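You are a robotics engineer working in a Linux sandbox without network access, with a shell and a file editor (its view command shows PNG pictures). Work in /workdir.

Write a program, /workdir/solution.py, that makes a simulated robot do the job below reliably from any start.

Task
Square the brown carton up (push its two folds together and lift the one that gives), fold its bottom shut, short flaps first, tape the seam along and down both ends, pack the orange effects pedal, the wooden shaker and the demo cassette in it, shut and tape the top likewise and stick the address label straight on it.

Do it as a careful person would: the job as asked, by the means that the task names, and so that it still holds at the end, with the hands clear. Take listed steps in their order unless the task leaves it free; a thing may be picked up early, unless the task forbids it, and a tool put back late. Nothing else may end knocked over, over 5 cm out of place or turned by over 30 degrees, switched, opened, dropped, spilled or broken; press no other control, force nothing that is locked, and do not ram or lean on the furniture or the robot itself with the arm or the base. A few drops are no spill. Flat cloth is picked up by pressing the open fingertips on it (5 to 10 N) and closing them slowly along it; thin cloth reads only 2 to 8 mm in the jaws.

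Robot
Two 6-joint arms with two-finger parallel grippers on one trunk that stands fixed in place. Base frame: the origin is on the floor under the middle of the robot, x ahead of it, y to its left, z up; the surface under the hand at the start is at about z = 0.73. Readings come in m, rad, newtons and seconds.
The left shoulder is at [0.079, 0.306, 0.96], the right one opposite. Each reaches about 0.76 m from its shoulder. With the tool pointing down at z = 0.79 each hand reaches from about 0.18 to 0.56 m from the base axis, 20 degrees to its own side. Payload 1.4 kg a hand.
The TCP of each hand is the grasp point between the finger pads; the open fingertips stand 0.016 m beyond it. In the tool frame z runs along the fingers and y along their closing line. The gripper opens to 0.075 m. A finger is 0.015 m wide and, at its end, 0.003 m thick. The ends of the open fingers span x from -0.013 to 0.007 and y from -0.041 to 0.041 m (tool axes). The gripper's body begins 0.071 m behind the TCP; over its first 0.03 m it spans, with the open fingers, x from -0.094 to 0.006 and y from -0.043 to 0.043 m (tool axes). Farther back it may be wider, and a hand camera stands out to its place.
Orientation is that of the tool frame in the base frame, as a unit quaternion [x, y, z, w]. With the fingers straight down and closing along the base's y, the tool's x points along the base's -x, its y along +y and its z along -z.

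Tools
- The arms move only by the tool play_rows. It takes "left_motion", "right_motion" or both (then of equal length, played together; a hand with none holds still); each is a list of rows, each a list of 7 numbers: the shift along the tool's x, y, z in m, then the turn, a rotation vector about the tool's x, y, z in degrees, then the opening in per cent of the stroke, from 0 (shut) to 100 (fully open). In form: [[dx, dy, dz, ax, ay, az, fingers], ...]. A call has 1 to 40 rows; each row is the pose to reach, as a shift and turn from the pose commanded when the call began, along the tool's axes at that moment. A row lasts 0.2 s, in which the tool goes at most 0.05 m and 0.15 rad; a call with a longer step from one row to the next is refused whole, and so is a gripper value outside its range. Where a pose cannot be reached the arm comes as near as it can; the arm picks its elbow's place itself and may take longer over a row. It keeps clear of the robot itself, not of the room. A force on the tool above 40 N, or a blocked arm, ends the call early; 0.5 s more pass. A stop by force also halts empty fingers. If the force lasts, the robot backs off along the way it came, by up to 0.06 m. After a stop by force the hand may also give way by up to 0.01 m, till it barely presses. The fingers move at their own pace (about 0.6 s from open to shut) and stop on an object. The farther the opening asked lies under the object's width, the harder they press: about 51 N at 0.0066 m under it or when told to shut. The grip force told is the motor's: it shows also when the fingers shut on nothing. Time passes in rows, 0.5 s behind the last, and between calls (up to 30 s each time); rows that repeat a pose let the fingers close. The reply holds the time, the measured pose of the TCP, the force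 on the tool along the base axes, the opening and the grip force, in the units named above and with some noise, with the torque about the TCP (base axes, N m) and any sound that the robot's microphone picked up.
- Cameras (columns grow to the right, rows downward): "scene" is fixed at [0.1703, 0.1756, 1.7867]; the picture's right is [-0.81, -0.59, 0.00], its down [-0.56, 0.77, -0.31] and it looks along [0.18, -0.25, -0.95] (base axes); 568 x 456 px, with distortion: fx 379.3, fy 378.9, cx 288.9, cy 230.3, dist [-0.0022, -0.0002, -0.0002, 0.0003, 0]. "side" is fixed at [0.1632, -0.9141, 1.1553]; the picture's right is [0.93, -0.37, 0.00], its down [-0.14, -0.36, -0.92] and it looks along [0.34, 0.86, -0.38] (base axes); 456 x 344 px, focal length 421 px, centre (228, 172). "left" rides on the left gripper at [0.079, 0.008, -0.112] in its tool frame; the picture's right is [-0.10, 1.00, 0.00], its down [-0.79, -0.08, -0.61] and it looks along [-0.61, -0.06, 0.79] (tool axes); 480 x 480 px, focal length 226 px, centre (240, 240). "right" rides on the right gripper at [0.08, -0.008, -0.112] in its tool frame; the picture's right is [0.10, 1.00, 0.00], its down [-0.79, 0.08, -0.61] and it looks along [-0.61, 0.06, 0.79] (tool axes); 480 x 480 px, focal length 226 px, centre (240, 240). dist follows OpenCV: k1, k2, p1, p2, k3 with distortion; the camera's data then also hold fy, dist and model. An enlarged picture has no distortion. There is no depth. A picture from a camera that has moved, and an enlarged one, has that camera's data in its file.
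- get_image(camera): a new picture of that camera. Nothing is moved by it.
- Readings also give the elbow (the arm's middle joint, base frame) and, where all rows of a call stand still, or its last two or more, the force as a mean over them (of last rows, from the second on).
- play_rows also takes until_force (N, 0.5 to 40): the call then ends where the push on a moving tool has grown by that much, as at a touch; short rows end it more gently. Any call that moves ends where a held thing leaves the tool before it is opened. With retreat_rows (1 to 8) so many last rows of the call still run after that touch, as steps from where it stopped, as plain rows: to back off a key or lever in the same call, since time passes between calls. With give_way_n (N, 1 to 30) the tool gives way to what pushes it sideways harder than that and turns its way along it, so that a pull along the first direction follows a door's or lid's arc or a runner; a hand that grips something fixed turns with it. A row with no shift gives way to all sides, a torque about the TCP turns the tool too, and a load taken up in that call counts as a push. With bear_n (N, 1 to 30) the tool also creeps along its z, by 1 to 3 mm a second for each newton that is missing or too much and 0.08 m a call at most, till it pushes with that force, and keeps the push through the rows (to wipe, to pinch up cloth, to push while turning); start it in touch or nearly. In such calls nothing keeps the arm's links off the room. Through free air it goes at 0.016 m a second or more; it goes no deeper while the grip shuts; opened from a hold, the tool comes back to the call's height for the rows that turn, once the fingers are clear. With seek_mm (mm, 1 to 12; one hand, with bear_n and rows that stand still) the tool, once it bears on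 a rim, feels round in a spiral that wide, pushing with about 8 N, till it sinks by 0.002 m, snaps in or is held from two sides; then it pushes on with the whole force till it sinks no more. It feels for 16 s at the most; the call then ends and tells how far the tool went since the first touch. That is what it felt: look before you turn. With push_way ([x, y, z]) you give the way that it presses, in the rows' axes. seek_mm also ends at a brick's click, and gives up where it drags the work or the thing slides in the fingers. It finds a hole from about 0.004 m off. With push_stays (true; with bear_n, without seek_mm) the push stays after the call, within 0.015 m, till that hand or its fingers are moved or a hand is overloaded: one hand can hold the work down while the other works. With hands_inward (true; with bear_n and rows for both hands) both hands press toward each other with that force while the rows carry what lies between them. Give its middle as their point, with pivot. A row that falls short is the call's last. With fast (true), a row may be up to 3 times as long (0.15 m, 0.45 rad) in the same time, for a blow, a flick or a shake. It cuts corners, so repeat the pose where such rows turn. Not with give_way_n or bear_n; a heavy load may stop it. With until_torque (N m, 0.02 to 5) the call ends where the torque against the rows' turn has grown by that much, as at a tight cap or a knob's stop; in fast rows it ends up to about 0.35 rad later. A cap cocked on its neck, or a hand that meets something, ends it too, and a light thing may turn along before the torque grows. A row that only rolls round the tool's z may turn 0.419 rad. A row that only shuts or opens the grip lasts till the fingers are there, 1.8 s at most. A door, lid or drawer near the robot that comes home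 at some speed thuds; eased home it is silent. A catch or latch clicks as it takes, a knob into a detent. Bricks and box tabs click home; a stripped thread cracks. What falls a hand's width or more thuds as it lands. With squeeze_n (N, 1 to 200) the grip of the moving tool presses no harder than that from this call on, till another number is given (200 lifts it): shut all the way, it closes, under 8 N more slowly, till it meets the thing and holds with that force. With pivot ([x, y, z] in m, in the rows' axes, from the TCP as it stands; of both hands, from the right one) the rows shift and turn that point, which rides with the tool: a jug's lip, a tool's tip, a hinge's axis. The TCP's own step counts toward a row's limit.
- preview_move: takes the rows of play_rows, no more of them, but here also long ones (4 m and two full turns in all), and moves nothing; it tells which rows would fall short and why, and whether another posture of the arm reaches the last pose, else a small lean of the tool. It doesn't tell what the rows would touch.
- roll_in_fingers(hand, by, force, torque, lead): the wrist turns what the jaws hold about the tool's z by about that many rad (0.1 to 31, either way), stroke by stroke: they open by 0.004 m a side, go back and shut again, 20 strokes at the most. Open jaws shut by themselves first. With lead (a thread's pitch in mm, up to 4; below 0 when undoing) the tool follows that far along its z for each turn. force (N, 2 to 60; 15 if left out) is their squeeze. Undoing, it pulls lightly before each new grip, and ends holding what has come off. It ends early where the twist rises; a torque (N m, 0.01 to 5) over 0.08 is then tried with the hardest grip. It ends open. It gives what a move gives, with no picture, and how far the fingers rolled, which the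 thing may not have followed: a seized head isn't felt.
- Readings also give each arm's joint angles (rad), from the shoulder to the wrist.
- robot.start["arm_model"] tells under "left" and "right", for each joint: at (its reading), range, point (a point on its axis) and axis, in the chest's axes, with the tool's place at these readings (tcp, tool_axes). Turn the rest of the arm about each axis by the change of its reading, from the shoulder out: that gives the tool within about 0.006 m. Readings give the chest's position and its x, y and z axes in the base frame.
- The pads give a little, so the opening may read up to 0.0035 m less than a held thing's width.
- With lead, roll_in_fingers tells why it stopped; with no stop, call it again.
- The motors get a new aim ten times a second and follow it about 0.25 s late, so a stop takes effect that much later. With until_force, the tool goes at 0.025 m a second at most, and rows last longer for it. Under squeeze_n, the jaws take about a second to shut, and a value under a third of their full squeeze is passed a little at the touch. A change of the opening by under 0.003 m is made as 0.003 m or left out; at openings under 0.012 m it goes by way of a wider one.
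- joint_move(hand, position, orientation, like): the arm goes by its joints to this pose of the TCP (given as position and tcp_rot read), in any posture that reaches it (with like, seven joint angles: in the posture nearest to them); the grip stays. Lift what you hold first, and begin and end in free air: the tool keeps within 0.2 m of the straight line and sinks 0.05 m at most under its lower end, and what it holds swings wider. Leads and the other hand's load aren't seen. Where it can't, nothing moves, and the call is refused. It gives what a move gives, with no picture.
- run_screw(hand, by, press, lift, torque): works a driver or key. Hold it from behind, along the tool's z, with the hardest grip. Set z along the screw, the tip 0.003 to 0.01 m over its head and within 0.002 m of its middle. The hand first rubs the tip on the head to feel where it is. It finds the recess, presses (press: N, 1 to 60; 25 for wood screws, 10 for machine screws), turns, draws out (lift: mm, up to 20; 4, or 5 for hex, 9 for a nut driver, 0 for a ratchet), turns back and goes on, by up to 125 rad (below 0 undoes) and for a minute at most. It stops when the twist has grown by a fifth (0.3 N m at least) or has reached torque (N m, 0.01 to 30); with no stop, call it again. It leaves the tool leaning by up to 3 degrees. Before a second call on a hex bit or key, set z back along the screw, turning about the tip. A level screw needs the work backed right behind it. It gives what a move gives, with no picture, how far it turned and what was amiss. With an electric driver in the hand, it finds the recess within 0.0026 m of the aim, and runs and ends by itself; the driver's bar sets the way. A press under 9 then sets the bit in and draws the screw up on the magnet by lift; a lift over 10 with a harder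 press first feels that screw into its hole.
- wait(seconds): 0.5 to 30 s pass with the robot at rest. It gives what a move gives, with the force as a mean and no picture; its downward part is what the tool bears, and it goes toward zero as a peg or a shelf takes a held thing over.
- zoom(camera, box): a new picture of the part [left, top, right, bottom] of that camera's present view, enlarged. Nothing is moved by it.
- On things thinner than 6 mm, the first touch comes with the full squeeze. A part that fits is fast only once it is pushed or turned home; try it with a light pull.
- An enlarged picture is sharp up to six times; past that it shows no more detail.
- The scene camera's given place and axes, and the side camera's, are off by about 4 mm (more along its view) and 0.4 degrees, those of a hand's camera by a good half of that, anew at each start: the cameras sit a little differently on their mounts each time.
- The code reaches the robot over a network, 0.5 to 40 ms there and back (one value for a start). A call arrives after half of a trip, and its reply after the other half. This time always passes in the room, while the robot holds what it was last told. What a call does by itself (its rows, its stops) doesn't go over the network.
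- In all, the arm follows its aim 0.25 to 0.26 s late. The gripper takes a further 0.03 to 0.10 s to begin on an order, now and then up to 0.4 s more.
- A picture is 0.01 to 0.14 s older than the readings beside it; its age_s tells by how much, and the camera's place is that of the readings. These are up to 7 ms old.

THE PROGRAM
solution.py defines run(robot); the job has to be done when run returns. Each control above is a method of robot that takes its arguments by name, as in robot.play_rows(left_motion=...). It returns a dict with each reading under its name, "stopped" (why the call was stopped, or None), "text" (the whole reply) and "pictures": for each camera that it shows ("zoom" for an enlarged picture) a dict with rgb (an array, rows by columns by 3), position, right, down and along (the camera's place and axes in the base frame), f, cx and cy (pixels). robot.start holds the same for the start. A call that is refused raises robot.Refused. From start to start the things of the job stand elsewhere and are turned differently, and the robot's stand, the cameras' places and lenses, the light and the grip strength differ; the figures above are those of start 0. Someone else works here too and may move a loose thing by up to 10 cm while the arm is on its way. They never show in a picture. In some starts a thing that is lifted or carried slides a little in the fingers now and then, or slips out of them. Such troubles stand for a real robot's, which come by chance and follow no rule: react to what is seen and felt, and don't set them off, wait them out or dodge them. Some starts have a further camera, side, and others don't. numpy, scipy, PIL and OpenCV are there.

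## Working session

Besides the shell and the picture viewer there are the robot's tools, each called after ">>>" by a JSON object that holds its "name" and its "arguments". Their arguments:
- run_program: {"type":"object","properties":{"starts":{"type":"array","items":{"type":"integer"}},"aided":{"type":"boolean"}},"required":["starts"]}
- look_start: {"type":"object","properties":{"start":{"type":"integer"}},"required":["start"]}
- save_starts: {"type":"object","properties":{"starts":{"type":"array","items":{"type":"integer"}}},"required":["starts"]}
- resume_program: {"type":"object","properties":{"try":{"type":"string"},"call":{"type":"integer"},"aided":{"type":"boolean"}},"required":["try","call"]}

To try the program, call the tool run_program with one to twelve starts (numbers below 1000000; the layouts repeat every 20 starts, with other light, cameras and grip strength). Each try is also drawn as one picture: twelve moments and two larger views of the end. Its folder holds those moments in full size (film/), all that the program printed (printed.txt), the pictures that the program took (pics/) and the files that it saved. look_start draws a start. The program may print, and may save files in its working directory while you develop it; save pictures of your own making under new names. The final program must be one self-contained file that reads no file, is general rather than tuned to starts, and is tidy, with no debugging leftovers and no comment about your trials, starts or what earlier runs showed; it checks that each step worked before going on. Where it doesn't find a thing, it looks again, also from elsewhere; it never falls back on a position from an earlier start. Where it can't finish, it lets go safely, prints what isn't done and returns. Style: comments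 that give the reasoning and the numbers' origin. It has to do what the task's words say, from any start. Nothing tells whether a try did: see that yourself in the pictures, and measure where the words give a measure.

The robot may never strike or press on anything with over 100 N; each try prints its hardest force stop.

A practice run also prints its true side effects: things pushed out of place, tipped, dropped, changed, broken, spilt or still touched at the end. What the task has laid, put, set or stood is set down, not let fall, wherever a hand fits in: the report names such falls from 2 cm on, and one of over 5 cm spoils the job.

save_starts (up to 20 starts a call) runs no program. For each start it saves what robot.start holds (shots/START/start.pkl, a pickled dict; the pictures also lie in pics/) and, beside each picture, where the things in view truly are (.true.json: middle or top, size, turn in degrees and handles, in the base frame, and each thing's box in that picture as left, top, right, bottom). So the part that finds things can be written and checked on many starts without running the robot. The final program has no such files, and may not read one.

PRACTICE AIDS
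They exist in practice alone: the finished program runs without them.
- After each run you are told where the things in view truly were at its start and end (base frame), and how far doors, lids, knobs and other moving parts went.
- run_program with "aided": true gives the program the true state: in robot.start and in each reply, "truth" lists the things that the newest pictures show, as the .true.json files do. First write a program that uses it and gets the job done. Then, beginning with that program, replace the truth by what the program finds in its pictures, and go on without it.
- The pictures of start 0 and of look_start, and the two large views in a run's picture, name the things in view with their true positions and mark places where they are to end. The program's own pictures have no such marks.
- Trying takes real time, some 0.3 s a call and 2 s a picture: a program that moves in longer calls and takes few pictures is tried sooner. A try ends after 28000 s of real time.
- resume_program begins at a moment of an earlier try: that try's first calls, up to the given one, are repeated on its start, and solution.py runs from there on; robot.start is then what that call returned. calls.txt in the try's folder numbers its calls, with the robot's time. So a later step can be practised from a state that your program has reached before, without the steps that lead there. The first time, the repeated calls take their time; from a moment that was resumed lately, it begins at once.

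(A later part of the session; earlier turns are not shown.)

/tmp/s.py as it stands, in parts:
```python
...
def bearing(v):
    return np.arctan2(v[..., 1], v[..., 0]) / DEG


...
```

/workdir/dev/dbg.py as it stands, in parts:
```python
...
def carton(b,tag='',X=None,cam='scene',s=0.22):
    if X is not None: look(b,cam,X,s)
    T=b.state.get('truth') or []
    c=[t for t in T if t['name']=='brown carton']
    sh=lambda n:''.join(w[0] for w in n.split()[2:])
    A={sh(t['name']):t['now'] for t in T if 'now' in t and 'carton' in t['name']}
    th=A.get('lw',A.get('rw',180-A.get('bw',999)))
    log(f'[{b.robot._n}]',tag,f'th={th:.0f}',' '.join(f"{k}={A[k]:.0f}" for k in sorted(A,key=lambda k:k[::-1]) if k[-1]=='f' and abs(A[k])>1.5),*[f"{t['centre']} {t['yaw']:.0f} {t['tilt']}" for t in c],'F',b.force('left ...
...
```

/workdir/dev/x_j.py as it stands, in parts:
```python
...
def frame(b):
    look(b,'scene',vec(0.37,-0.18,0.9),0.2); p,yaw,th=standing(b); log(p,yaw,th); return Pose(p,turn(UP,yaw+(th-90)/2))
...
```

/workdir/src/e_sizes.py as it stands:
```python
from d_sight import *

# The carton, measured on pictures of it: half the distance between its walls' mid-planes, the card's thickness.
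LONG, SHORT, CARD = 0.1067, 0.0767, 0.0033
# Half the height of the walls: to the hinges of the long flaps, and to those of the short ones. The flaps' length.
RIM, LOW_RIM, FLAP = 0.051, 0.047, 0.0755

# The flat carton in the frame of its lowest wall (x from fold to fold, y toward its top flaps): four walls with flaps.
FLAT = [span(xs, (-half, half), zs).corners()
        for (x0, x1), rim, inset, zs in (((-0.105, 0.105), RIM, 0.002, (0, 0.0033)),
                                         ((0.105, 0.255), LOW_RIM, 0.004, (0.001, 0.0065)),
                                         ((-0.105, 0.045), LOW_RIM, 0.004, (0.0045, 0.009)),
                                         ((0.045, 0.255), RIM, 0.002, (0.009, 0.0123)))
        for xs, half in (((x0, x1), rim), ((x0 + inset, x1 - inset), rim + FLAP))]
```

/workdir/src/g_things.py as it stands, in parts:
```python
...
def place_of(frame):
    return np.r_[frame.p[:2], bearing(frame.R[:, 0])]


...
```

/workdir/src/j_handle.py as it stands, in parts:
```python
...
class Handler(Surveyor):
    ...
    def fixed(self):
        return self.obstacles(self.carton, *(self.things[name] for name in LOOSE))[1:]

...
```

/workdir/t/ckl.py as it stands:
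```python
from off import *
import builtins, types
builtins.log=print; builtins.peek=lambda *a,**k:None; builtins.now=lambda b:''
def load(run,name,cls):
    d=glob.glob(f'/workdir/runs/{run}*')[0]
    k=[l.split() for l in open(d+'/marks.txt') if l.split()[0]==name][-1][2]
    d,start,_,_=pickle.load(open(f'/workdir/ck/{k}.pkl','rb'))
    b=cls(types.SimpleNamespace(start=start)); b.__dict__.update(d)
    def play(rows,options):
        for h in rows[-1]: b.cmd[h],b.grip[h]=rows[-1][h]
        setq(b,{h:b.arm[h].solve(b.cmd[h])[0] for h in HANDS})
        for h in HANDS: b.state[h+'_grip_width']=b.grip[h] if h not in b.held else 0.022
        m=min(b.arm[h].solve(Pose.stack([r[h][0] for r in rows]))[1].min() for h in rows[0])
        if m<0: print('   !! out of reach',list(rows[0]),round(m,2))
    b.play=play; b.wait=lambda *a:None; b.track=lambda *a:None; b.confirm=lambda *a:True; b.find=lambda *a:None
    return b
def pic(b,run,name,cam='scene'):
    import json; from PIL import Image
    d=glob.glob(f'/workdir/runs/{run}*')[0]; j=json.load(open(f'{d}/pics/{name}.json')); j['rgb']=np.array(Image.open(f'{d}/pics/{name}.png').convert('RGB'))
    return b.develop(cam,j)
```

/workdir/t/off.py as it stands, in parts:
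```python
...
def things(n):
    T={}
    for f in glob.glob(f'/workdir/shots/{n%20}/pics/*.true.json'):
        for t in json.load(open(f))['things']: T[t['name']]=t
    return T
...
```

```bash
cd /workdir && awk '/MARK close1/{f=1} f' runs/092_start3/log.txt | grep -v "^  \|^$" | cut -c1-140 | grep -v "^tape \[\[[78]" | head -64
```

```text
MARK close1 call 310 t=477 real 223
arrange 0 0.74 1.39 [1.0, 1.0, 1.0, 0.74, 1.0, 1.0, 1.0]
confirm tape gun 0.99 [ 4.1 -3.6 -0.6]
[320 t=495] taken tape gun right 0.0218 [ 0.26 -0.   -0.97]
holder 1.0 [ 0.64  0.   -0.77]
[327 t=516] peek held [-0.0314 -0.0003  0.1781] [-1.5  2.2 14.1] th=89 bbf=90 fbf=90 lbf=94 rbf=90 [0.383, -0.216, 0.856] -54 90
[328 t=518] roll [-140.  -55.  -10.    0.    0.] [-141.   -2.  -57.] [0. 0. 0.]
[329 t=520] roll [-118.  -62.  -10.    2.    0.] [-118.   -1.  -63.] [ 3. -0.  1.]
[330 t=522] roll [-120.  -62.  -10.    6.    0.] [-116.   -2.  -63.] [ 5. -0.  1.]
[331 t=524] roll [-120.    0.  -10.    6.    0.] [-116.   -2.   -6.] [ 6. -0. -0.]
[332 t=524] peek leg th=89 bbf=90 fbf=90 lbf=94 rbf=90 [0.383, -0.216, 0.856] -54 90
[333 t=526] roll [-120.    4.  -10.    0.    0.] [-122.   -2.    0.] [-2. -1. -1.]
[334 t=527] roll [-108.   24.  -10.    0.    0.] [-109.    1.   20.] [ 0. -1. -0.]
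[335 t=528] roll [-100.   18.  -10.    0.    0.] [-101.   -0.   18.] [1. 1. 0.]
[336 t=530] roll [-100.   12.  -10.    0.    7.] [-103.    2.   14.] [ 2. -1. 10.]
[337 t=533] roll [-40.  14.  -8.   1.   7.] [-47.   1.  15.] [ 2. -1.  8.]
[338 t=533] peek first end th=89 bbf=90 fbf=90 lbf=94 rbf=90 [0.383, -0.216, 0.856] -54 90
[342 t=545] roll [20. 15. 15.  1.  7.] [22.  1. 16.] [0. 1. 7.]
[343 t=549] roll [50. 16. 35.  1.  7.] [53.  0. 14.] [0. 0. 7.]
[344 t=552] roll [70. 14. 55.  1.  7.] [75.  2. 12.] [-0.  1.  6.]
[345 t=555] roll [85. 12. 78.  1.  7.] [86.  1. 10.] [ 0. -1.  6.]
[346 t=555] peek top th=89 bbf=90 fbf=90 lbf=94 rbf=90 [0.383, -0.216, 0.856] -54 90
anchor [0.99] [-0.03    0.04    0.1792]
[349 t=563] peek anchor [-0.0322  0.0398  0.1764] [ 1.5 -1.8 11.6] th=89 bbf=90 fbf=90 lbf=94 rbf=90 [0.383, -0.216, 0.856] -54 90
[350 t=564] roll [92. 10. 78.  1.  6.] [91.  0.  9.] [ 0. -0.  6.]
[351 t=565] roll [98. 10. 78.  1.  6.] [97.  0.  9.] [ 1. -1.  6.]
[352 t=566] roll [104.  10.  78.   1.   6.] [104.   2.  10.] [ 1. -0.  5.]
[353 t=566] roll [110.  10.  78.   1.   4.] [110.   1.  10.] [1. 0. 3.]
[354 t=567] roll [116.  10.  78.   1.   4.] [128.   6. -12.] [-1.  1. -1.]
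[355 t=569] roll [128. -11.  78.  -2.   0.] [125.  -0. -12.] [ 0. -0.  0.]
[356 t=570] roll [125. -11.  78.  -6.   1.] [123.  -3. -13.] [-6.  0.  0.]
[357 t=572] roll [125. -37.  64.  -6.   1.] [122.  -4. -36.] [-6. -0.  0.]
[358 t=574] roll [125. -64.  50.  -6.   1.] [121.  -2. -62.] [-6.  0.  0.]
[359 t=574] peek second end [-0.0321  0.0398  0.1764] [ 1.2 -1.7 12.5] th=89 bbf=90 fbf=90 lbf=94 rbf=90 [0.383, -0.216, 0.856] -54 90
[360 t=576] roll [121. -62.  42.  -3.   0.] [121.   2. -61.] [-3.  1. -0.]
[361 t=578] roll [121. -62.  33.  -3.   0.] [124.  10. -51.] [-6. -1.  2.]
[362 t=581] roll [156. -62.  45.   0.   0.] [153.  -2. -64.] [1. 0. 1.]
[363 t=581] peek cut th=89 bbf=90 fbf=90 lbf=94 rbf=90 [0.383, -0.216, 0.856] -54 90
[374 t=607] track 0.93 [  0.446  -0.172 -54.139] 91 [90. 28. 90. 44.] | true th=89 rbf=90 [0.383, -0.216, 0.856] -54 90 err [ 2. -3.  1.] -0
[375 t=607] track 0.96 [  0.445  -0.172 -54.221] 91 [90. 28. 90. 44.] | true th=89 rbf=90 [0.383, -0.216, 0.856] -54 90 err [ 1. -2.  1.] -0
[376 t=607] track 0.93 [  0.445  -0.172 -54.483] 90 [90. 28. 90. 44.] | true th=89 rbf=90 [0.383, -0.216, 0.856] -54 90 err [ 0. -1.  1.] -0
tape [[9.4, 8.9, 9.0, 9.0, 9.3, 8.9, 9.1, 8.9, 9.1, 9.2, 9.2, 9.1, 9.2, 9.3, 9.0, 9.1, 9.2], [-1.4, -1.4, -1.6, -1.4, -1.7, -1.3, -1.5, -1.5
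tape [[1.0, 1.1, 1.2, 1.4], [0.1, 0.0, 0.2, 0.0]]
arrange 0 0.77 1.41 [1.0, 1.0, 1.0, 0.77, 1.0, 1.0, 1.0]
confirm tape gun 0.99 [ 6.4 -1.9 -0.1]
[395 t=644] taken tape gun right 0.0218 [ 0.26 -0.   -0.97]
holder 1.0 [ 0.64 -0.   -0.77]
[403 t=667] peek held [-0.0461 -0.0043  0.1772] [-3.5  3.5 15.9] th=89 bbf=90 fbf=90 lbf=94 rbf=90 [0.386, -0.215, 0.856] -54 90
[404 t=670] roll [-140.  -55.  -10.    0.    0.] [-141.   -2.  -56.] [ 1. -1. -0.]
[405 t=672] roll [-118.  -62.  -10.    2.    0.] [-119.   -2.  -61.] [3. 0. 1.]
[406 t=674] roll [-120.  -62.  -10.    6.    0.] [-117.   -2.  -62.] [ 5. -1.  0.]
[407 t=676] roll [-120.    0.  -10.    6.    0.] [-117.   -2.   -6.] [ 6.  0. -1.]
[408 t=676] peek leg th=89 bbf=90 fbf=90 lbf=94 rbf=90 [0.386, -0.215, 0.856] -54 90
[409 t=678] roll [-120.    4.  -10.    0.    0.] [-123.   -1.    0.] [ 0. -0.  0.]
[410 t=679] roll [-108.   24.  -10.    0.    0.] [-110.   -1.   19.] [-2. -1. -2.]
[411 t=680] roll [-100.   18.  -10.    0.    0.] [-103.   -1.   19.] [ 1. -0.  1.]
[412 t=682] roll [-100.   12.  -10.    0.    7.] [-105.    2.   16.] [3. 2. 9.]
[413 t=685] roll [-40.  16.  -8.   1.   7.] [-47.   2.  17.] [-0.  0.  8.]
[414 t=685] peek first end th=89 bbf=90 fbf=90 lbf=94 rbf=90 [0.386, -0.216, 0.856] -54 90
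[418 t=697] roll [20. 17. 15.  1.  7.] [20.  3. 17.] [1. 1. 7.]
[419 t=701] roll [50. 17. 35.  1.  7.] [53.  0. 15.] [ 1. -0.  7.]
[420 t=704] roll [70. 15. 55.  1.  7.] [73.  0. 13.] [ 2. -0.  6.]
[421 t=707] roll [85. 13. 78.  1.  7.] [83. -1. 10.] [ 1. -0.  6.]
[422 t=707] peek top th=89 bbf=90 fbf=90 lbf=94 rbf=90 [0.386, -0.216, 0.856] -54 90
```

```bash
cd /workdir && grep -n "^tape \[\[" runs/092_start3/log.txt | cut -c1-110; ls runs/092_start3/pics | grep png | awk -F_ '$1>=374 && $1<=390' | tr '\n' ' '; cat mont.py
```

```text
154:tape [[9.4, 8.9, 9.0, 9.0, 9.3, 8.9, 9.1, 8.9, 9.1, 9.2, 9.2, 9.1, 9.2, 9.3, 9.0, 9.1, 9.2], [-1.4, -1.4, 
155:tape [[7.5, 6.8, 7.8, 7.4], [-1.3, -0.9, -0.8, -0.9]]
156:tape [[1.0, 1.1, 1.2, 1.4], [0.1, 0.0, 0.2, 0.0]]
196:tape [[9.1, 8.9, 9.1, 9.1, 9.1, 9.0, 9.0, 9.0, 9.3, 9.0, 8.9, 9.2, 9.3, 9.0, 9.2, 9.1, 9.3], [-1.4, -1.4, 
197:tape [[7.6, 7.7, 7.2, 7.7], [-1.2, -1.3, -0.5, -0.9]]
198:tape [[0.7, 0.9, 0.9, 1.5], [0.3, 0.3, 0.1, 0.0]]
213:tape [[9.2, 8.9, 9.0, 9.2, 9.3, 8.8, 8.9, 9.1, 9.1, 9.2, 9.1, 9.0, 9.2, 9.2, 9.1, 9.2, 9.6], [-1.4, -1.4, 
214:tape [[7.6, 7.3, 7.4, 7.4], [-1.3, -1.2, -0.8, -0.6]]
215:tape [[0.3, 0.7, 1.1, 1.5], [0.3, 0.4, 0.2, -0.0]]
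378_zoom.png 387_zoom.png 390_zoom.png import sys, glob
from PIL import Image, ImageDraw
def mont(files,out,cols=3,w=None):
    ims=[Image.open(f).convert('RGB') for f in files]
    W=w or max(i.width for i in ims); 
    ims=[i.resize((W,int(i.height*W/i.width)),Image.LANCZOS) if (w and i.width!=W) else i for i in ims]
    H=max(i.height for i in ims)
    rows=(len(ims)+cols-1)//cols
    M=Image.new('RGB',(W*cols,H*rows))
    for k,(i,f) in enumerate(zip(ims,files)):
        d=ImageDraw.Draw(i); d.rectangle([0,0,130,12],fill='black'); d.text((2,0),f.split('/')[-1][:22],fill='yellow')
        M.paste(i,((k%cols)*W,(k//cols)*H))
    M.save(out)
if __name__=='__main__':
    mont(sys.argv[4:],sys.argv[1],int(sys.argv[2]),int(sys.argv[3]) or None)
```

```bash
cd /workdir && ls runs/092_start3/pics | grep png | tr '\n' ' ' | cut -c1-1500; grep -n "get_image" runs/092_start3/calls.txt | tail -8 | cut -c1-100; cat t/dbg.py | head -70
```

```text
000_left.png 000_right.png 000_scene.png 000_side.png 005_scene.png 006_scene.png 007_zoom.png 008_zoom.png 012_left.png 015_left.png 019_left.png 023_left.png 026_left.png 030_left.png 036_right.png 040_right.png 043_right.png 047_right.png 051_right.png 055_right.png 057_zoom.png 058_zoom.png 059_zoom.png 060_scene.png 061_zoom.png 062_zoom.png 063_scene.png 064_zoom.png 065_zoom.png 066_zoom.png 067_zoom.png 068_zoom.png 069_zoom.png 070_zoom.png 071_zoom.png 072_zoom.png 073_zoom.png 074_zoom.png 075_zoom.png 076_zoom.png 077_zoom.png 078_zoom.png 079_zoom.png 080_zoom.png 081_zoom.png 082_zoom.png 083_zoom.png 084_zoom.png 085_zoom.png 086_zoom.png 087_zoom.png 088_zoom.png 089_zoom.png 090_zoom.png 091_zoom.png 092_zoom.png 093_zoom.png 097_right.png 101_right.png 104_scene.png 105_zoom.png 106_zoom.png 107_scene.png 108_zoom.png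 109_zoom.png 110_scene.png 111_zoom.png 112_zoom.png 113_scene.png 115_zoom.png 122_right.png 136_zoom.png 137_zoom.png 144_right.png 158_zoom.png 159_zoom.png 166_right.png 180_zoom.png 181_zoom.png 185_right.png 203_zoom.png 211_zoom.png 219_zoom.png 224_zoom.png 237_zoom.png 249_zoom.png 254_zoom.png 275_zoom.png 300_zoom.png 307_zoom.png 329_zoom.png 347_zoom.png 356_right.png 366_zoom.png 372_zoom.png 378_zoom.png 387_zoom.png 390_zoom.png 400_zoom.png 405_zoom.png 416_zoom.png 417_zoom.png 418_zoom.png 419_zoom.png 424_left.png 429_right.png 435_right.png 447_zoom.png 452_zoom.png 459_zoom.png 467_zoom.png 470_zoom.png 482_zoom.png 486_zo
381:381 617.2 s get_image
386:386 627.6 s get_image
392:392 639.3 s get_image
456:456 767.1 s get_image
461:461 777.4 s get_image
469:469 791.0 s get_image
498:498 850.8 s get_image
503:503 865.2 s get_image
import pickle, os, json, glob, types, traceback, time
from h_survey import *
from PIL import Image
np.set_printoptions(precision=4,suppress=True,linewidth=200)
_log=None
def log(*a):
    global _log
    if _log is None: _log=open('log.txt','a')
    print(*a,file=_log); _log.flush()
import builtins; builtins.log=log
OFF=[0]; TRUTH={}; SHOTS=[]
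def now(b): return f"[{OFF[0]+b.robot._n-1} t={b.state['t']:.0f}]"
def st(b,h,tag=''):
    P=b.pose(h); e=P.p-b.cmd[h].p
    log(now(b),f"{tag} {h}: tip",np.round(P(0,0,TIP)*1000).astype(int),'lag',np.round(e*1000).astype(int),'F',b.force(h),'w',b.width(h))
def carton_truth(b):
    T=b.state.get('truth') or []
    c=[t for t in T if t['name']=='brown carton']
    sh=lambda n:''.join(w[0] for w in n.split()[2:])
    A={sh(t['name']):t['now'] for t in T if 'now' in t and 'carton' in t['name']}
    th=A.get('lw',A.get('rw',180-A.get('bw',999)))
    return f'th={th:.0f} '+' '.join(f"{k}={A[k]:.0f}" for k in sorted(A,key=lambda k:k[::-1]) if k[-1]=='f' and abs(A[k])>1.5)+' '+' '.join(f"{t['centre']} {t['yaw']:.0f} {t['tilt']}" for t in c)
builtins.st=st; builtins.now=now; builtins.carton_truth=carton_truth
def peek(b,tag='',X=None,r=0.22,cam='side'):
    """a picture for my own eyes, and the carton's true state"""
    P=b.robot.start.get('pictures',{}) if not hasattr(b,'allcams') else b.allcams
    if cam not in P: cam='scene'
    X=b.things['carton'].middle() if X is None else X
    v=View(P[cam]); u=v.pixel(X); k=r*v.f[0]/v.pose.inv()(X)[2]
    try:
        r=b.call('zoom',camera=cam,box=np.clip([u[0]-k,u[1]-k*.8,u[0]+k,u[1]+k*.8],0,np.r_[v.size,v.size]).tolist())
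        n=OFF[0]+b.robot._n-1; save(f'pk{n:03d}',r['pictures']['zoom']['rgb']); open('peeks.txt','a').write(f'{n:03d} {tag}\n')
    except b.robot.Refused as e: log('zoom refused')
    log(now(b),'peek',tag,carton_truth(b))
builtins.peek=peek
_call=Body.call
def _spy(self,name,**a):
    r=_call(self,name,**a)
    for t in r.get('truth') or []: TRUTH[t['name']]=t
    if r.get('stopped'): log(now(self),"  !!",r['stopped'][:110])
    if name=='play_rows' and not r.get('stopped') and re.search('short|near as|clear of',r['text']): log(now(self),'  !!',[l[:200] for l in r['text'].split('\n') if re.search('short|near as|clear of',l)])
    H=[l for l in r.get('text','').split('\n') if 'sound' in l or 'microphone' in l]
    if H: log(now(self),'  !! heard:',H)
    return r
Body.call=_spy
_dev=Looker.develop
def _develop(self,camera,data):
    p=_dev(self,camera,data); self.last=p; return p
Looker.develop=_develop
def keep(name,obj): pickle.dump(obj,open(name+'.pkl','wb'))
def drawn(view,hulls,im=None,col=(255,0,255)):
    im=view.rgb.copy() if im is None else im
    for h in hulls: cv2.polylines(im,[cv2.convexHull((view.pixel(h).clip(-5e3,5e3)*16).round().astype(np.int32))],True,col,1,cv2.LINE_AA,4)
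    return im
def save(name,rgb): Image.fromarray(np.ascontiguousarray(rgb)).save(name+'.png')
NAMES={'effects pedal':('orange effects pedal',90),'shaker':('wooden shaker',90),'cassette':('demo cassette',0),'label':('address label',90),'tape gun':('tape gun',0)}
def errors(b):
    out=[]
    for k,(v,o) in NAMES.items():
        t=b.things[k]; x=[t for n,t in TRUTH.items() if v in n and 'centre' in t]
        if x and t.frame is not None: out.append(f"{k[:3]} {np.round((t.frame.p[:2]-x[0]['centre'][:2])*1000)} {wrap(bearing(t.frame.R[:,0])-x[0]['yaw']-o,180):.1f}")
    log('errors',*out)
def key(state): return '%.2f_%.4f_%.4f'%(state['t'],sum(state['left_position']),sum(state['right_position']))
def stages(robot,cls,steps):
    """steps: list of (name, function(b))"""
    done=None
    if robot.start['t']>0:
        num=lambda k: np.array([float(x) for x in k.split('_')])
        far=lambda f: np.abs((num(os.path.basename(f)[:-4])-num(key(robot.start)))*(1,300,300)).sum()
        f=min(glob.glob('/workdir/ck/*.pkl'),key=far); log('resume',f,key(robot.start))
```

```bash
cd /workdir && ls runs/092_start3/pics | grep "left.png\|right.png" | tail -8 | tr '\n' ' '; cd runs/092_start3/pics; python3 /workdir/mont.py /workdir/v/a.png 3 400 $(ls | grep "left.png\|right.png" | tail -8 | grep -v "^435\|xxx" | sed -n '1,2p;4,5p;7,8p' ) ; cat /workdir/src/f_look.py | sed -n 1,75p
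```

```text
424_left.png 429_right.png 435_right.png 503_left.png 508_right.png 516_right.png 547_left.png 552_right.png from e_sizes import *

EDGES = [(i, j) for i in range(8) for j in range(i) if np.abs(CUBE[i] - CUBE[j]).sum() == 2]


def sample(image, pixels):
    return ndimage.map_coordinates(image, pixels.T[::-1], order=1, mode="nearest")


def outline(view, boxes):
    """Points, 6 mm apart, on those edges of the boxes that make up their outline in this view."""
    points = np.vstack([np.linspace(box[i], box[j], int(np.linalg.norm(box[i] - box[j]) / 0.006) + 2)[1:-1]
                        for box in boxes for i, j in EDGES])
    pixels = view.pixel(points)
    seen = ((pixels > 3) & (pixels < view.size - 4)).all(1)
    inside = cv2.erode(silhouette(view, boxes, 2), np.ones((3, 3), np.uint8))
    column, row = (2 * pixels[seen] + 0.5).round().astype(int).T
    return points[seen][inside[row, column] == 0]


def border_map(picture):
    """Each pixel's signed distance from the border between card and bench, and where that means something."""
    card, bench = (ndimage.binary_opening(picture.evidence(name) > 0) for name in ("card", "bench"))
    distance = ndimage.distance_transform_edt(~card) - ndimage.distance_transform_edt(~bench)
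    known = ndimage.binary_erosion(ndimage.binary_closing(card | bench, iterations=2), iterations=3)
    return cv2.GaussianBlur(distance, (0, 0), 0.8), known.astype(float)


class Looker(Mover):
    """A body with eyes: takes pictures, gets out of their way and calibrates itself."""

    def __init__(self, robot):
        super().__init__(robot)
        self.lens = {camera: robot.start["pictures"][camera] for camera in self.mounts}
        self.first = {h: self.joints(h) for h in HANDS}
        self.tints = {}

    def expected(self, camera):
        """The view that a camera has just now (with an old picture in it)."""
        view = View(self.lens[camera], self.mounts[camera])
        if camera in HANDS:
            view.pose = self.pose(camera) * self.mounts[camera] * CAMERA[camera]
        return view

    def shoot(self, camera, points=None):
        """A camera's picture as it comes; with `points`, of the part that holds them, enlarged."""
        if points is None:
            return self.call("get_image", camera=camera)["pictures"][camera]
        view = self.expected(camera)
        pixels = np.clip(view.pixel(points), 20, view.size - 20)
        box = np.r_[pixels.min(0) - 20, pixels.max(0) + 20]
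        return self.call("zoom", camera=camera, box=box.tolist())["pictures"]["zoom"]

    def develop(self, camera, data):
        """A picture that was taken with the arms where they are now, ready for use."""
        view = self.view(camera, data)
        hulls = [block.corners() for block in self.trunk[:1]]
        for h in HANDS:
            parts = robot_hulls(self.arm[h], self.joints(h), self.width(h))
            hulls += parts[:3] if h == camera else parts
        ahead = [hull[(hull - view.pose.p) @ view.pose.R[:, 2] > 0.01] for hull in hulls]
        if camera not in self.tints:
            self.tints[camera] = bench_tint(view.rgb)
        return Picture(view, self.tints[camera], silhouette(view, [hull for hull in ahead if len(hull)]))

    def look(self, camera="scene", points=None):
        return self.develop(camera, self.shoot(camera, points))

    def sight_lines(self, points):
        """The scene camera's lines of sight to these points, as an obstacle."""
        eye = self.expected("scene").pose.p
        along = np.arange(0, 0.62, 0.03)[:, None, None]
        return Cloud("view", sized((points + along * unit(eye - points)).reshape(-1, 3), 0.01))

    def park(self, hand, obstacles, points=None):
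```

View /workdir/v/a.png

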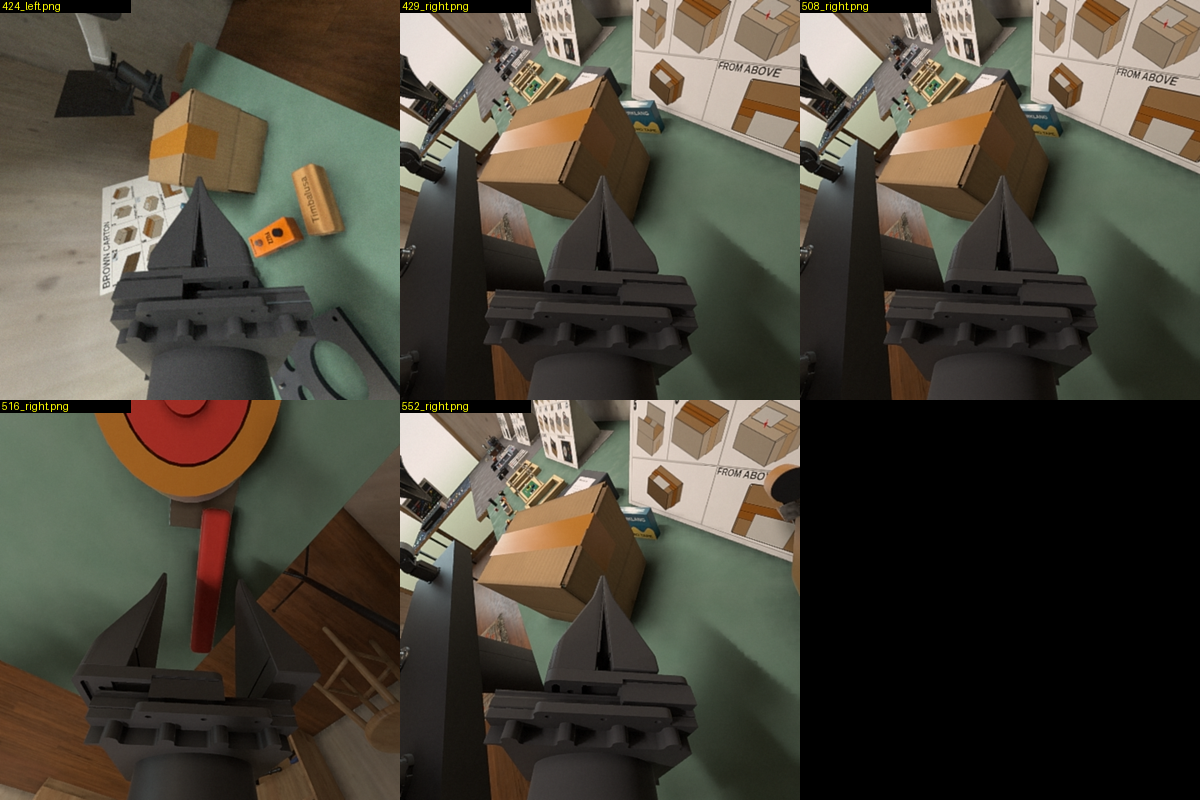

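```bash
cd /workdir && cat t/off.py | head -40; cat > t/p15.py <<'E'
from ckl import *
from q_job import *
b=load('092_start0','survey',Worker)
for k in b.ground.blocks: print(k.name,np.round(k.frame.p,3),np.round(k.half,3),round(float(bearing(k.frame.R[:,0]))))
print({n:np.round(place_of(t.frame),3) for n,t in b.things.items()})
b=load('092_start5','seal1',Worker)
print(place_of(b.carton.frame))
for k in b.fixed(): 
    if k.frame.p[1]<0.1: print(k.name,np.round(k.frame.p,3),np.round(k.half,3))
E
cd t && timeout 100 python3 p15.py; sed -n '/^class Ground/,/^class [A-Z][a-z]*[(:]/p' ../src/g_things.py ../src/d_sight.py | head -80
```

```text
import sys, pickle, json, glob, time, os
sys.path.insert(0,'/workdir/src'); sys.dont_write_bytecode=True
from f_look import *
from PIL import Image
np.set_printoptions(precision=4,suppress=True,linewidth=200)
class Fake:
    def __init__(s,n): s.start=n if isinstance(n,dict) else pickle.load(open(f'/workdir/shots/{n}/start.pkl','rb'))
def things(n):
    T={}
    for f in glob.glob(f'/workdir/shots/{n%20}/pics/*.true.json'):
        for t in json.load(open(f))['things']: T[t['name']]=t
    return T
def setq(b,qs,w=0.075):
    for h in HANDS:
        q=np.zeros(7); q[Kinematics.REAL]=qs[h]; b.state[h+'_joint angles']=q; P=b.read[h].chain(qs[h])[0]
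        b.state[h+'_position']=P.p; b.state[h+'_tcp_rot']=Rotation.from_matrix(P.R).as_quat(); b.state[h+'_grip_width']=w
def drawn(view,hulls,im=None,col=(255,0,255)):
    im=view.rgb.copy() if im is None else im
    for h in hulls: cv2.polylines(im,[cv2.convexHull((view.pixel(h)*16).round().astype(np.int32))],True,col,1,cv2.LINE_AA,4)
    return im
def sheet(ims,cols,w,name='a'):
    ims=[cv2.resize(i,(w,int(w*i.shape[0]/i.shape[1])),interpolation=cv2.INTER_AREA) for i in ims]
    rows=[]
    for k in range(0,len(ims),cols):
        r=ims[k:k+cols]; H=max(i.shape[0] for i in r)
        rows.append(np.hstack([np.pad(i,((0,H-i.shape[0]),(0,0),(0,0))) for i in r]+[np.zeros((H,w,3),np.uint8)]*(cols-len(r))))
    Image.fromarray(np.vstack(rows)).save(f'/workdir/v/{name}.png')
sign [ 0.84  -0.249  0.805] [0.075 0.218 0.18 ] -3
sign [0.835 0.472 0.805] [0.075 0.117 0.18 ] 0
part [0.525 0.57  0.76 ] [0.098 0.062 0.03 ] 90
part [0.543 0.237 0.76 ] [0.095 0.06  0.03 ] 0
part [0.548 0.385 0.76 ] [0.063 0.095 0.03 ] 90
part [ 0.424 -0.571  0.76 ] [0.069 0.039 0.03 ] 21
part [0.382 0.362 0.76 ] [0.043 0.029 0.03 ] 53
part [ 0.665 -0.572  0.76 ] [0.018 0.033 0.03 ] 45
{'carton': array([  0.434,  -0.218, -69.868]), 'effects pedal': array([  0.395,  -0.018, 137.761]), 'cassette': array([  0.645,  -0.266, 110.396]), 'tape gun': array([  0.534,  -0.475, -88.648]), 'label': array([0.599, 0.051, 2.192]), 'shaker': array([ 0.445,  0.092, 20.886])}
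[  0.4746  -0.1607 -49.7562]
sign [ 0.89  -0.163  0.805] [0.075 0.215 0.18 ]
class Ground:
    """The bench seen from above on a 5 mm grid: its extent, and what else stands on it."""

    STEP = 0.005

    def __init__(self, picture, known):
        xs, ys = np.meshgrid(np.arange(0, 1, self.STEP), np.arange(-0.9, 0.7, self.STEP), indexing="ij")
        self.points = np.stack([xs, ys, 0 * xs + BENCH], -1)
        pixels = picture.view.pixel(self.points).astype(np.float32)

        def from_above(mask):
            return cv2.remap(mask.astype(np.uint8), pixels[..., 0], pixels[..., 1], cv2.INTER_NEAREST) > 0

        green = ndimage.binary_opening(from_above(picture.evidence("bench") > 0), iterations=2)
        patches = blobs(green, 400)
        self.rim = cv2.convexHull(np.vstack([self.at(patch) for patch in patches]))[:, 0].astype(float)
        mine = cv2.dilate(silhouette(picture.view, known), np.ones((7, 7), np.uint8)) if known else 0
        unknown = ~green & from_above(~picture.hidden & (mine == 0)) & (self.depth(self.points) > 0.01)
        white = ndimage.binary_closing(from_above(picture.evidence("white") > 0) & unknown, iterations=3)
        self.blocks = [self.sign(self.at(patch)) for patch in blobs(ndimage.binary_opening(white, iterations=2), 500)]
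        for patch in blobs(ndimage.binary_opening(unknown & ~ndimage.binary_fill_holes(white), iterations=1), 20):
            (x, y), size, angle = cv2.minAreaRect(self.at(patch))
            if len(patch) < 6000 and not any(block.distance(vec(x, y, BENCH)) < 0.1 for block in self.blocks if block.name == "sign"):
                # The parts of other jobs are low: none of those within reach is over 6 cm.
                self.blocks.append(upright(size[0] + self.STEP, size[1] + self.STEP, 0.06).within(flat_pose(x, y, angle), "part"))

    def at(self, patch):
        return self.points[patch[:, 1], patch[:, 0], :2].astype(np.float32)

    @staticmethod
    def sign(points):
        """An instruction sheet that stands on its longest edge facing the robot: 0.3 m high, leaning back 30 degrees."""
        rim = cv2.approxPolyDP(cv2.convexHull(points), 0.012, True)[:, 0].astype(float)
        sides = np.roll(rim, -1, 0) - rim
        k = int(np.argmax(-sides[:, 1]))
        frame = flat_pose(*(rim[k] + sides[k] / 2), bearing(sides[k]) + 90)
        width = np.linalg.norm(sides[k]) / 2 + 0.01
        return span((0, 0.15), (-width, width), (-0.05, 0.31)).within(frame * Pose(R=turn(vec(0, 1, 0), 30)), "sign")

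    def depth(self, points):
        """How far points lie inside the bench's rim."""
        sides = unit(np.roll(self.rim, -1, 0) - self.rim)
        inward = np.stack([-sides[:, 1], sides[:, 0]], -1)
        return (points[..., :2] @ inward.T - dot(self.rim, inward)).min(-1)
from c_space import *

# Colours as (log R/G, log B/G) less those of the green bench top, which takes out each camera's cast.
TINTS = {"bench": (0, 0), "grey": (0.2, 0.12), "card": (0.41, -0.18), "wood": (0.54, -0.33), "tape": (0.66, -0.76),
         "orange": (0.87, -1.25), "red": (1.25, -0.03), "blue": (-0.5, 0.28), "yellow": (0.33, -0.58)}
COLD = ("bench", "grey", "blue")


def log_colour(rgb):
    logs = np.log(cv2.GaussianBlur(rgb.astype(np.float32), (0, 0), 0.8) + 4)
    return logs[..., [0, 2]] - logs[..., 1:2], logs[..., 1]


def bench_tint(rgb):
    """The bench's colour in a picture of bench and card: where both of them are frequent."""
    tint = log_colour(rgb)[0].reshape(-1, 2)
    bins = np.arange(-0.5, 0.11, 0.01)
    counts = [ndimage.gaussian_filter(np.histogram2d(*(tint - TINTS[name]).T, bins=[bins, bins])[0], 2)
              for name in ("bench", "card")]
    return bins[list(np.unravel_index((counts[0] * counts[1]).argmax(), counts[0].shape))] + 0.005


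def silhouette(view, hulls, scale=1):
    """The picture's mask of a union of convex bodies."""
    mask = np.zeros((scale * view.size[::-1]).astype(int), np.uint8)
    pixels = np.clip(((view.pixel(np.concatenate(hulls)) + 0.5) * scale - 0.5) * 16, -1e5, 1e5).round().astype(np.int32)
    first = 0
    for hull in hulls:
        cv2.fillConvexPoly(mask, cv2.convexHull(pixels[first:first + len(hull)]), 1, shift=4)
        first += len(hull)
    return mask


def robot_hulls(arm, q, opening):
    """An arm as convex bodies with 4 mm to spare: two fingers, the gripper's parts, the links."""
    own = hand_balls(opening)
```

```bash
cd /workdir && sed -n 1,135p src/g_things.py; ls runs/092_start0/pics | grep png | tail -22 | head -14 | tr '\n' ' '
```

```text
from f_look import *


def disc(x, y, radius, z0, z1):
    rim = vec(x, y, 0) + radius * heading(np.arange(0, 360, 15))
    return np.vstack([rim + z0 * UP, rim + z1 * UP])


def upright(length, width, height):
    return span((-length / 2, length / 2), (-width / 2, width / 2), (0, height))


def place_of(frame):
    return np.r_[frame.p[:2], bearing(frame.R[:, 0])]


class Thing:
    """A rigid thing, known by its colours and its shape. Its frame has z up and lies on the bench.

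    The first colour is its own mark; the others are further ones, or what its edges blur into.
    `hulls` are the convex parts that have these colours, `blocks` all that it fills.
    """

    def __init__(self, name, colours, hulls, blocks):
        self.name, self.colours, self.hulls, self.blocks = name, colours, hulls, blocks
        self.frame = self.home = None  # where it is (None in a hand or in the carton), and where it was first seen

    def shape(self, frame=None):
        return [(frame or self.frame)(hull) for hull in self.hulls]

    def solid(self, frame=None):
        return [block.within(frame or self.frame, self.name) for block in self.blocks]

    def middle(self):
        return np.vstack(self.shape()).mean(0)

    def evidence(self, picture, ignore):
        """Evidence of the thing's colours, with its print and knobs filled in and the `ignore` hulls left out."""
        evidence = picture.evidence(*self.colours)
        if ignore:
            evidence = evidence * (silhouette(picture.view, ignore) == 0)
        inside = ndimage.binary_fill_holes(evidence > 0) & (picture.evidence("bench") <= 0)
        return np.where(inside, np.abs(evidence), evidence)

    def fit(self, pictures, guess, ignore=(), steps=(0.012, 0.012, 10), rounds=3):
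        """The best place near `guess` (x, y, degrees), and how well it matches in the best picture."""
        maps = [self.evidence(picture, ignore) for picture in pictures]

        def score(place):
            shape = self.shape(flat_pose(*place))
            return sum(covered(picture.view, evidence, shape) for picture, evidence in zip(pictures, maps))

        place = best_fit(score, guess, steps, rounds)
        shape = self.shape(flat_pose(*place))
        return place, max(agreement(picture.view, evidence, shape) for picture, evidence in zip(pictures, maps))

    def candidates(self, picture, allowed, ignore=()):
        """(place, match) wherever the picture may show the thing, the best first; allowed(point) limits the search."""
        view, evidence, found = picture.view, self.evidence(picture, ignore), []
        middle, mark = np.vstack(self.hulls).mean(0), picture.evidence(self.colours[0]) > 0
        for pixels in blobs(ndimage.binary_opening(evidence > 0), 12)[:25]:
            point = view.hit(pixels.mean(0), BENCH + middle[2])
            if not allowed(point) or mark[pixels[:, 1], pixels[:, 0]].mean() < 0.08:
                continue
            places = [np.r_[(point - turn(UP, angle) @ middle)[:2], angle] for angle in range(0, 360, 20)]
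            shapes = [self.shape(flat_pose(*place)) for place in places]
            if 0.2 < len(pixels) / (silhouette(view, shapes[0]).sum() + 1) < 4:
                scores = np.array([covered(view, evidence, shape) for shape in shapes])
                peaks = np.flatnonzero(scores == ndimage.maximum_filter1d(scores, 5, mode="wrap"))
                found += [self.fit([picture], places[k], ignore, rounds=2) for k in peaks[np.argsort(-scores[peaks])[:2]]]
        return sorted(found, key=lambda pair: -pair[1])

    def hints(self, picture, allowed, ignore=()):
        """Points where a coarse picture has specks of the thing's own colour, the largest first."""
        mark = (picture.evidence(self.colours[0]) > 0) & (self.evidence(picture, ignore) != 0)
        points = [picture.view.hit(pixels.mean(0), BENCH + 0.03) for pixels in blobs(ndimage.binary_dilation(mark, iterations=2), 30)]
        return [point for point in points if allowed(point)]


class Flap:
    """A flap of the standing carton: the middle of its hinge, its wall's outward normal, the hinge's direction."""

    def __init__(self, hinge, out):
        self.hinge, self.out, self.along = hinge, out, np.cross(UP, out)

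    def direction(self, angle):
        """From the hinge to the free edge, with the flap folded inward by this angle."""
        return np.multiply.outer(cos(angle), UP) - np.multiply.outer(sin(angle), self.out)

    def normal(self, angle):
        return self.direction(angle - 90)

    def point(self, angle, radius, off=0.0):
        return self.hinge + radius * self.direction(angle) + off * self.normal(angle)


class Carton(Thing):
    """The carton: flat, lying on a long wall with its open end toward the robot, or standing with that end up.

    Its frame has x along the long walls, to the right. It lies under the lower wall's middle, or the standing
    carton's. The sides are 0 and 1 (short; left and right) and 2 and 3 (long; lower or near, and upper or far).
    """

    def __init__(self):
        super().__init__("carton", ("card",), FLAT, [])
        # The angle between the walls; those of the flaps at the end being worked on, and how many of them have been
        # folded; whether the other end is shut.
        self.reshape(stance="flat", shear=88.0, flaps=np.zeros(4), folded=0, sealed=False)

    def depth(self):
        """From the middle of the walls to the end that isn't being worked on."""
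        return RIM + (CARD / 2 if self.sealed else FLAP)

    def panels(self, shear=None, flaps=None):
        """In the carton's frame: the four walls, the four flaps, and those of the other end."""
        shear, flaps = self.shear if shear is None else shear, self.flaps if flaps is None else flaps
        across, tube = heading(shear), Pose(self.depth() * UP)
        if self.stance != "standing":
            tube = Pose((SHORT * across[0], 0, SHORT * across[1] + CARD / 2), turn(vec(1, 0, 0), 90))
        sides = [(s * vec(LONG, 0, 0), s * across, SHORT, LOW_RIM, 0.071) for s in (-1, 1)]
        sides += [(s * SHORT * across, -s * vec(1, 0, 0), LONG, RIM, 0.103) for s in (-1, 1)]
        walls, ends = [], ([], [])
        for (middle, along, half, rim, flap_half), angle in zip(sides, flaps):
            out = np.cross(along, UP)
            walls.append(Block("wall", tube * Pose(middle, np.column_stack([out, along, UP])), (CARD, 2 * half, 2 * rim)))
            for end, way, bend in zip(ends, (UP, -UP), (angle, 90.0 * self.sealed)):
                line = way * cos(bend) - out * sin(bend)
                frame = Pose(middle + rim * way + FLAP / 2 * line, np.column_stack([np.cross(along, line), along, line]))
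                end.append(Block("flap", tube * frame, (CARD, 2 * flap_half, FLAP)))
        return walls + ends[0] + ends[1]

    def reshape(self, **state):
        self.__dict__.update(state)
        self.hulls = FLAT if self.stance == "flat" else [panel.corners() for panel in self.panels()]
        points = np.vstack(self.hulls)
062_scene.png 063_zoom.png 064_zoom.png 065_scene.png 066_zoom.png 067_zoom.png 068_scene.png 069_zoom.png 070_zoom.png 071_scene.png 072_zoom.png 073_zoom.png 074_scene.png 075_zoom.png 
```

```bash
cd /workdir && sed -n '/^def the_things/,/^class Ground/p' src/g_things.py | head -30; sed -n '/^def covered/,$p' src/d_sight.py; cd runs/092_start0/pics; python3 /workdir/mont.py /workdir/v/a.png 3 380 065_scene.png 066_zoom.png 067_zoom.png 068_scene.png 069_zoom.png 070_zoom.png
```

```text
def the_things():
    """The things of the job, with their sizes as measured on pictures. The long side of each is its x."""
    pedal = Thing("effects pedal", ("orange", "tape", "yellow"), [upright(0.092, 0.039, 0.031).corners()], [upright(0.092, 0.04, 0.039)])
    bar = np.array([(x, 0.0185 * cos(a), 0.018 + 0.0185 * sin(a)) for x in (-0.05, 0.05) for a in range(0, 360, 15)])
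    bar[:, 1:] = np.clip((bar[:, 1:] - (0, 0.018)) * 1.13, -0.018, 0.018) + (0, 0.018)  # a square with round corners
    shaker = Thing("shaker", ("wood", "card"), [bar], [upright(0.1, 0.036, 0.036)])
    box = upright(0.109, 0.017, 0.07)
    cassette = Thing("cassette", ("blue", "yellow"), [box.corners()], [box])
    # The tape gun lies on its side, its handle toward -x and its roller at the far end.
    handle = span((-0.153, -0.023), (-0.029, -0.005), (0.013, 0.045))
    gun = Thing("tape gun", ("red", "tape", "orange"), [disc(0.036, 0.009, 0.054, 0.005, 0.053), handle.corners()],
                [handle, span((-0.018, 0.09), (-0.045, 0.063), (0, 0.058)), span((0.09, 0.155), (-0.065, -0.005), (0, 0.058))])
    # The label lies on its feeder, 75 mm high, and stands out 23 mm over the front (toward -x).
    sheet = span((-0.057, 0.057), (-0.038, 0.038), (0.0745, 0.0755))
    label = Thing("label", ("white",), [sheet.corners()], [span((-0.034, 0.086), (-0.06, 0.06), (0, 0.075)), sheet])
    return {thing.name: thing for thing in (Carton(), pedal, cassette, gun, label, shaker)}


class Ground:
def covered(view, evidence, hulls):
    return float(np.vdot(evidence, silhouette(view, hulls).astype(np.float32)))


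def best_fit(score, start, steps, rounds=3):
    """The parameters near `start` with the highest score; `steps` are their likely errors."""
    x, steps = np.array(start, float), np.array(steps, float)
    for size in 0.35 ** np.arange(rounds):
        simplex = np.vstack([0 * x, np.eye(len(x))]) - 1 / (len(x) + 1)
        simplex[0] = 0
        found = optimize.minimize(lambda d: -score(x + d * steps * size), 0 * x, method="Nelder-Mead",
                                  options=dict(initial_simplex=simplex, xatol=0.06, fatol=1e9, maxfev=60 * len(x)))
        x = x + found.x * steps * size
    return x


def agreement(view, evidence, hulls):
    """How well a shape matches, from 0 to 1: it has the colour inside its outline and lacks it just outside.

    A shape with less than half of its outline in sight matches the less for it.
    """
    inside = silhouette(view, hulls)
    width = int(np.clip(np.sqrt(inside.sum()) / 15, 1, 8))
    near, far = (cv2.dilate(inside, np.ones((2 * k + 1,) * 2, np.uint8)) for k in (1, 1 + width))
    inner, outer = evidence[inside > 0], evidence[far > near]
    whole = cv2.convexHull(view.pixel(np.concatenate(hulls)).astype(np.float32))
    share = np.count_nonzero(outer) / (cv2.arcLength(whole, True) * width + 1)
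    within, without = (np.maximum(part, 0).sum() / (np.abs(part).sum() + 1) for part in (inner, outer))
    return float(within - without) * min(1.0, share / 0.5)


def blobs(mask, least):
    """The pixels (column, row) of each patch of at least so many, the largest first."""
    count, labels, stats, _ = cv2.connectedComponentsWithStats(mask.astype(np.uint8))
    order = sorted(range(1, count), key=lambda i: -stats[i, cv2.CC_STAT_AREA])
    return [np.argwhere(labels == i)[:, ::-1] for i in order if stats[i, cv2.CC_STAT_AREA] >= least]
```

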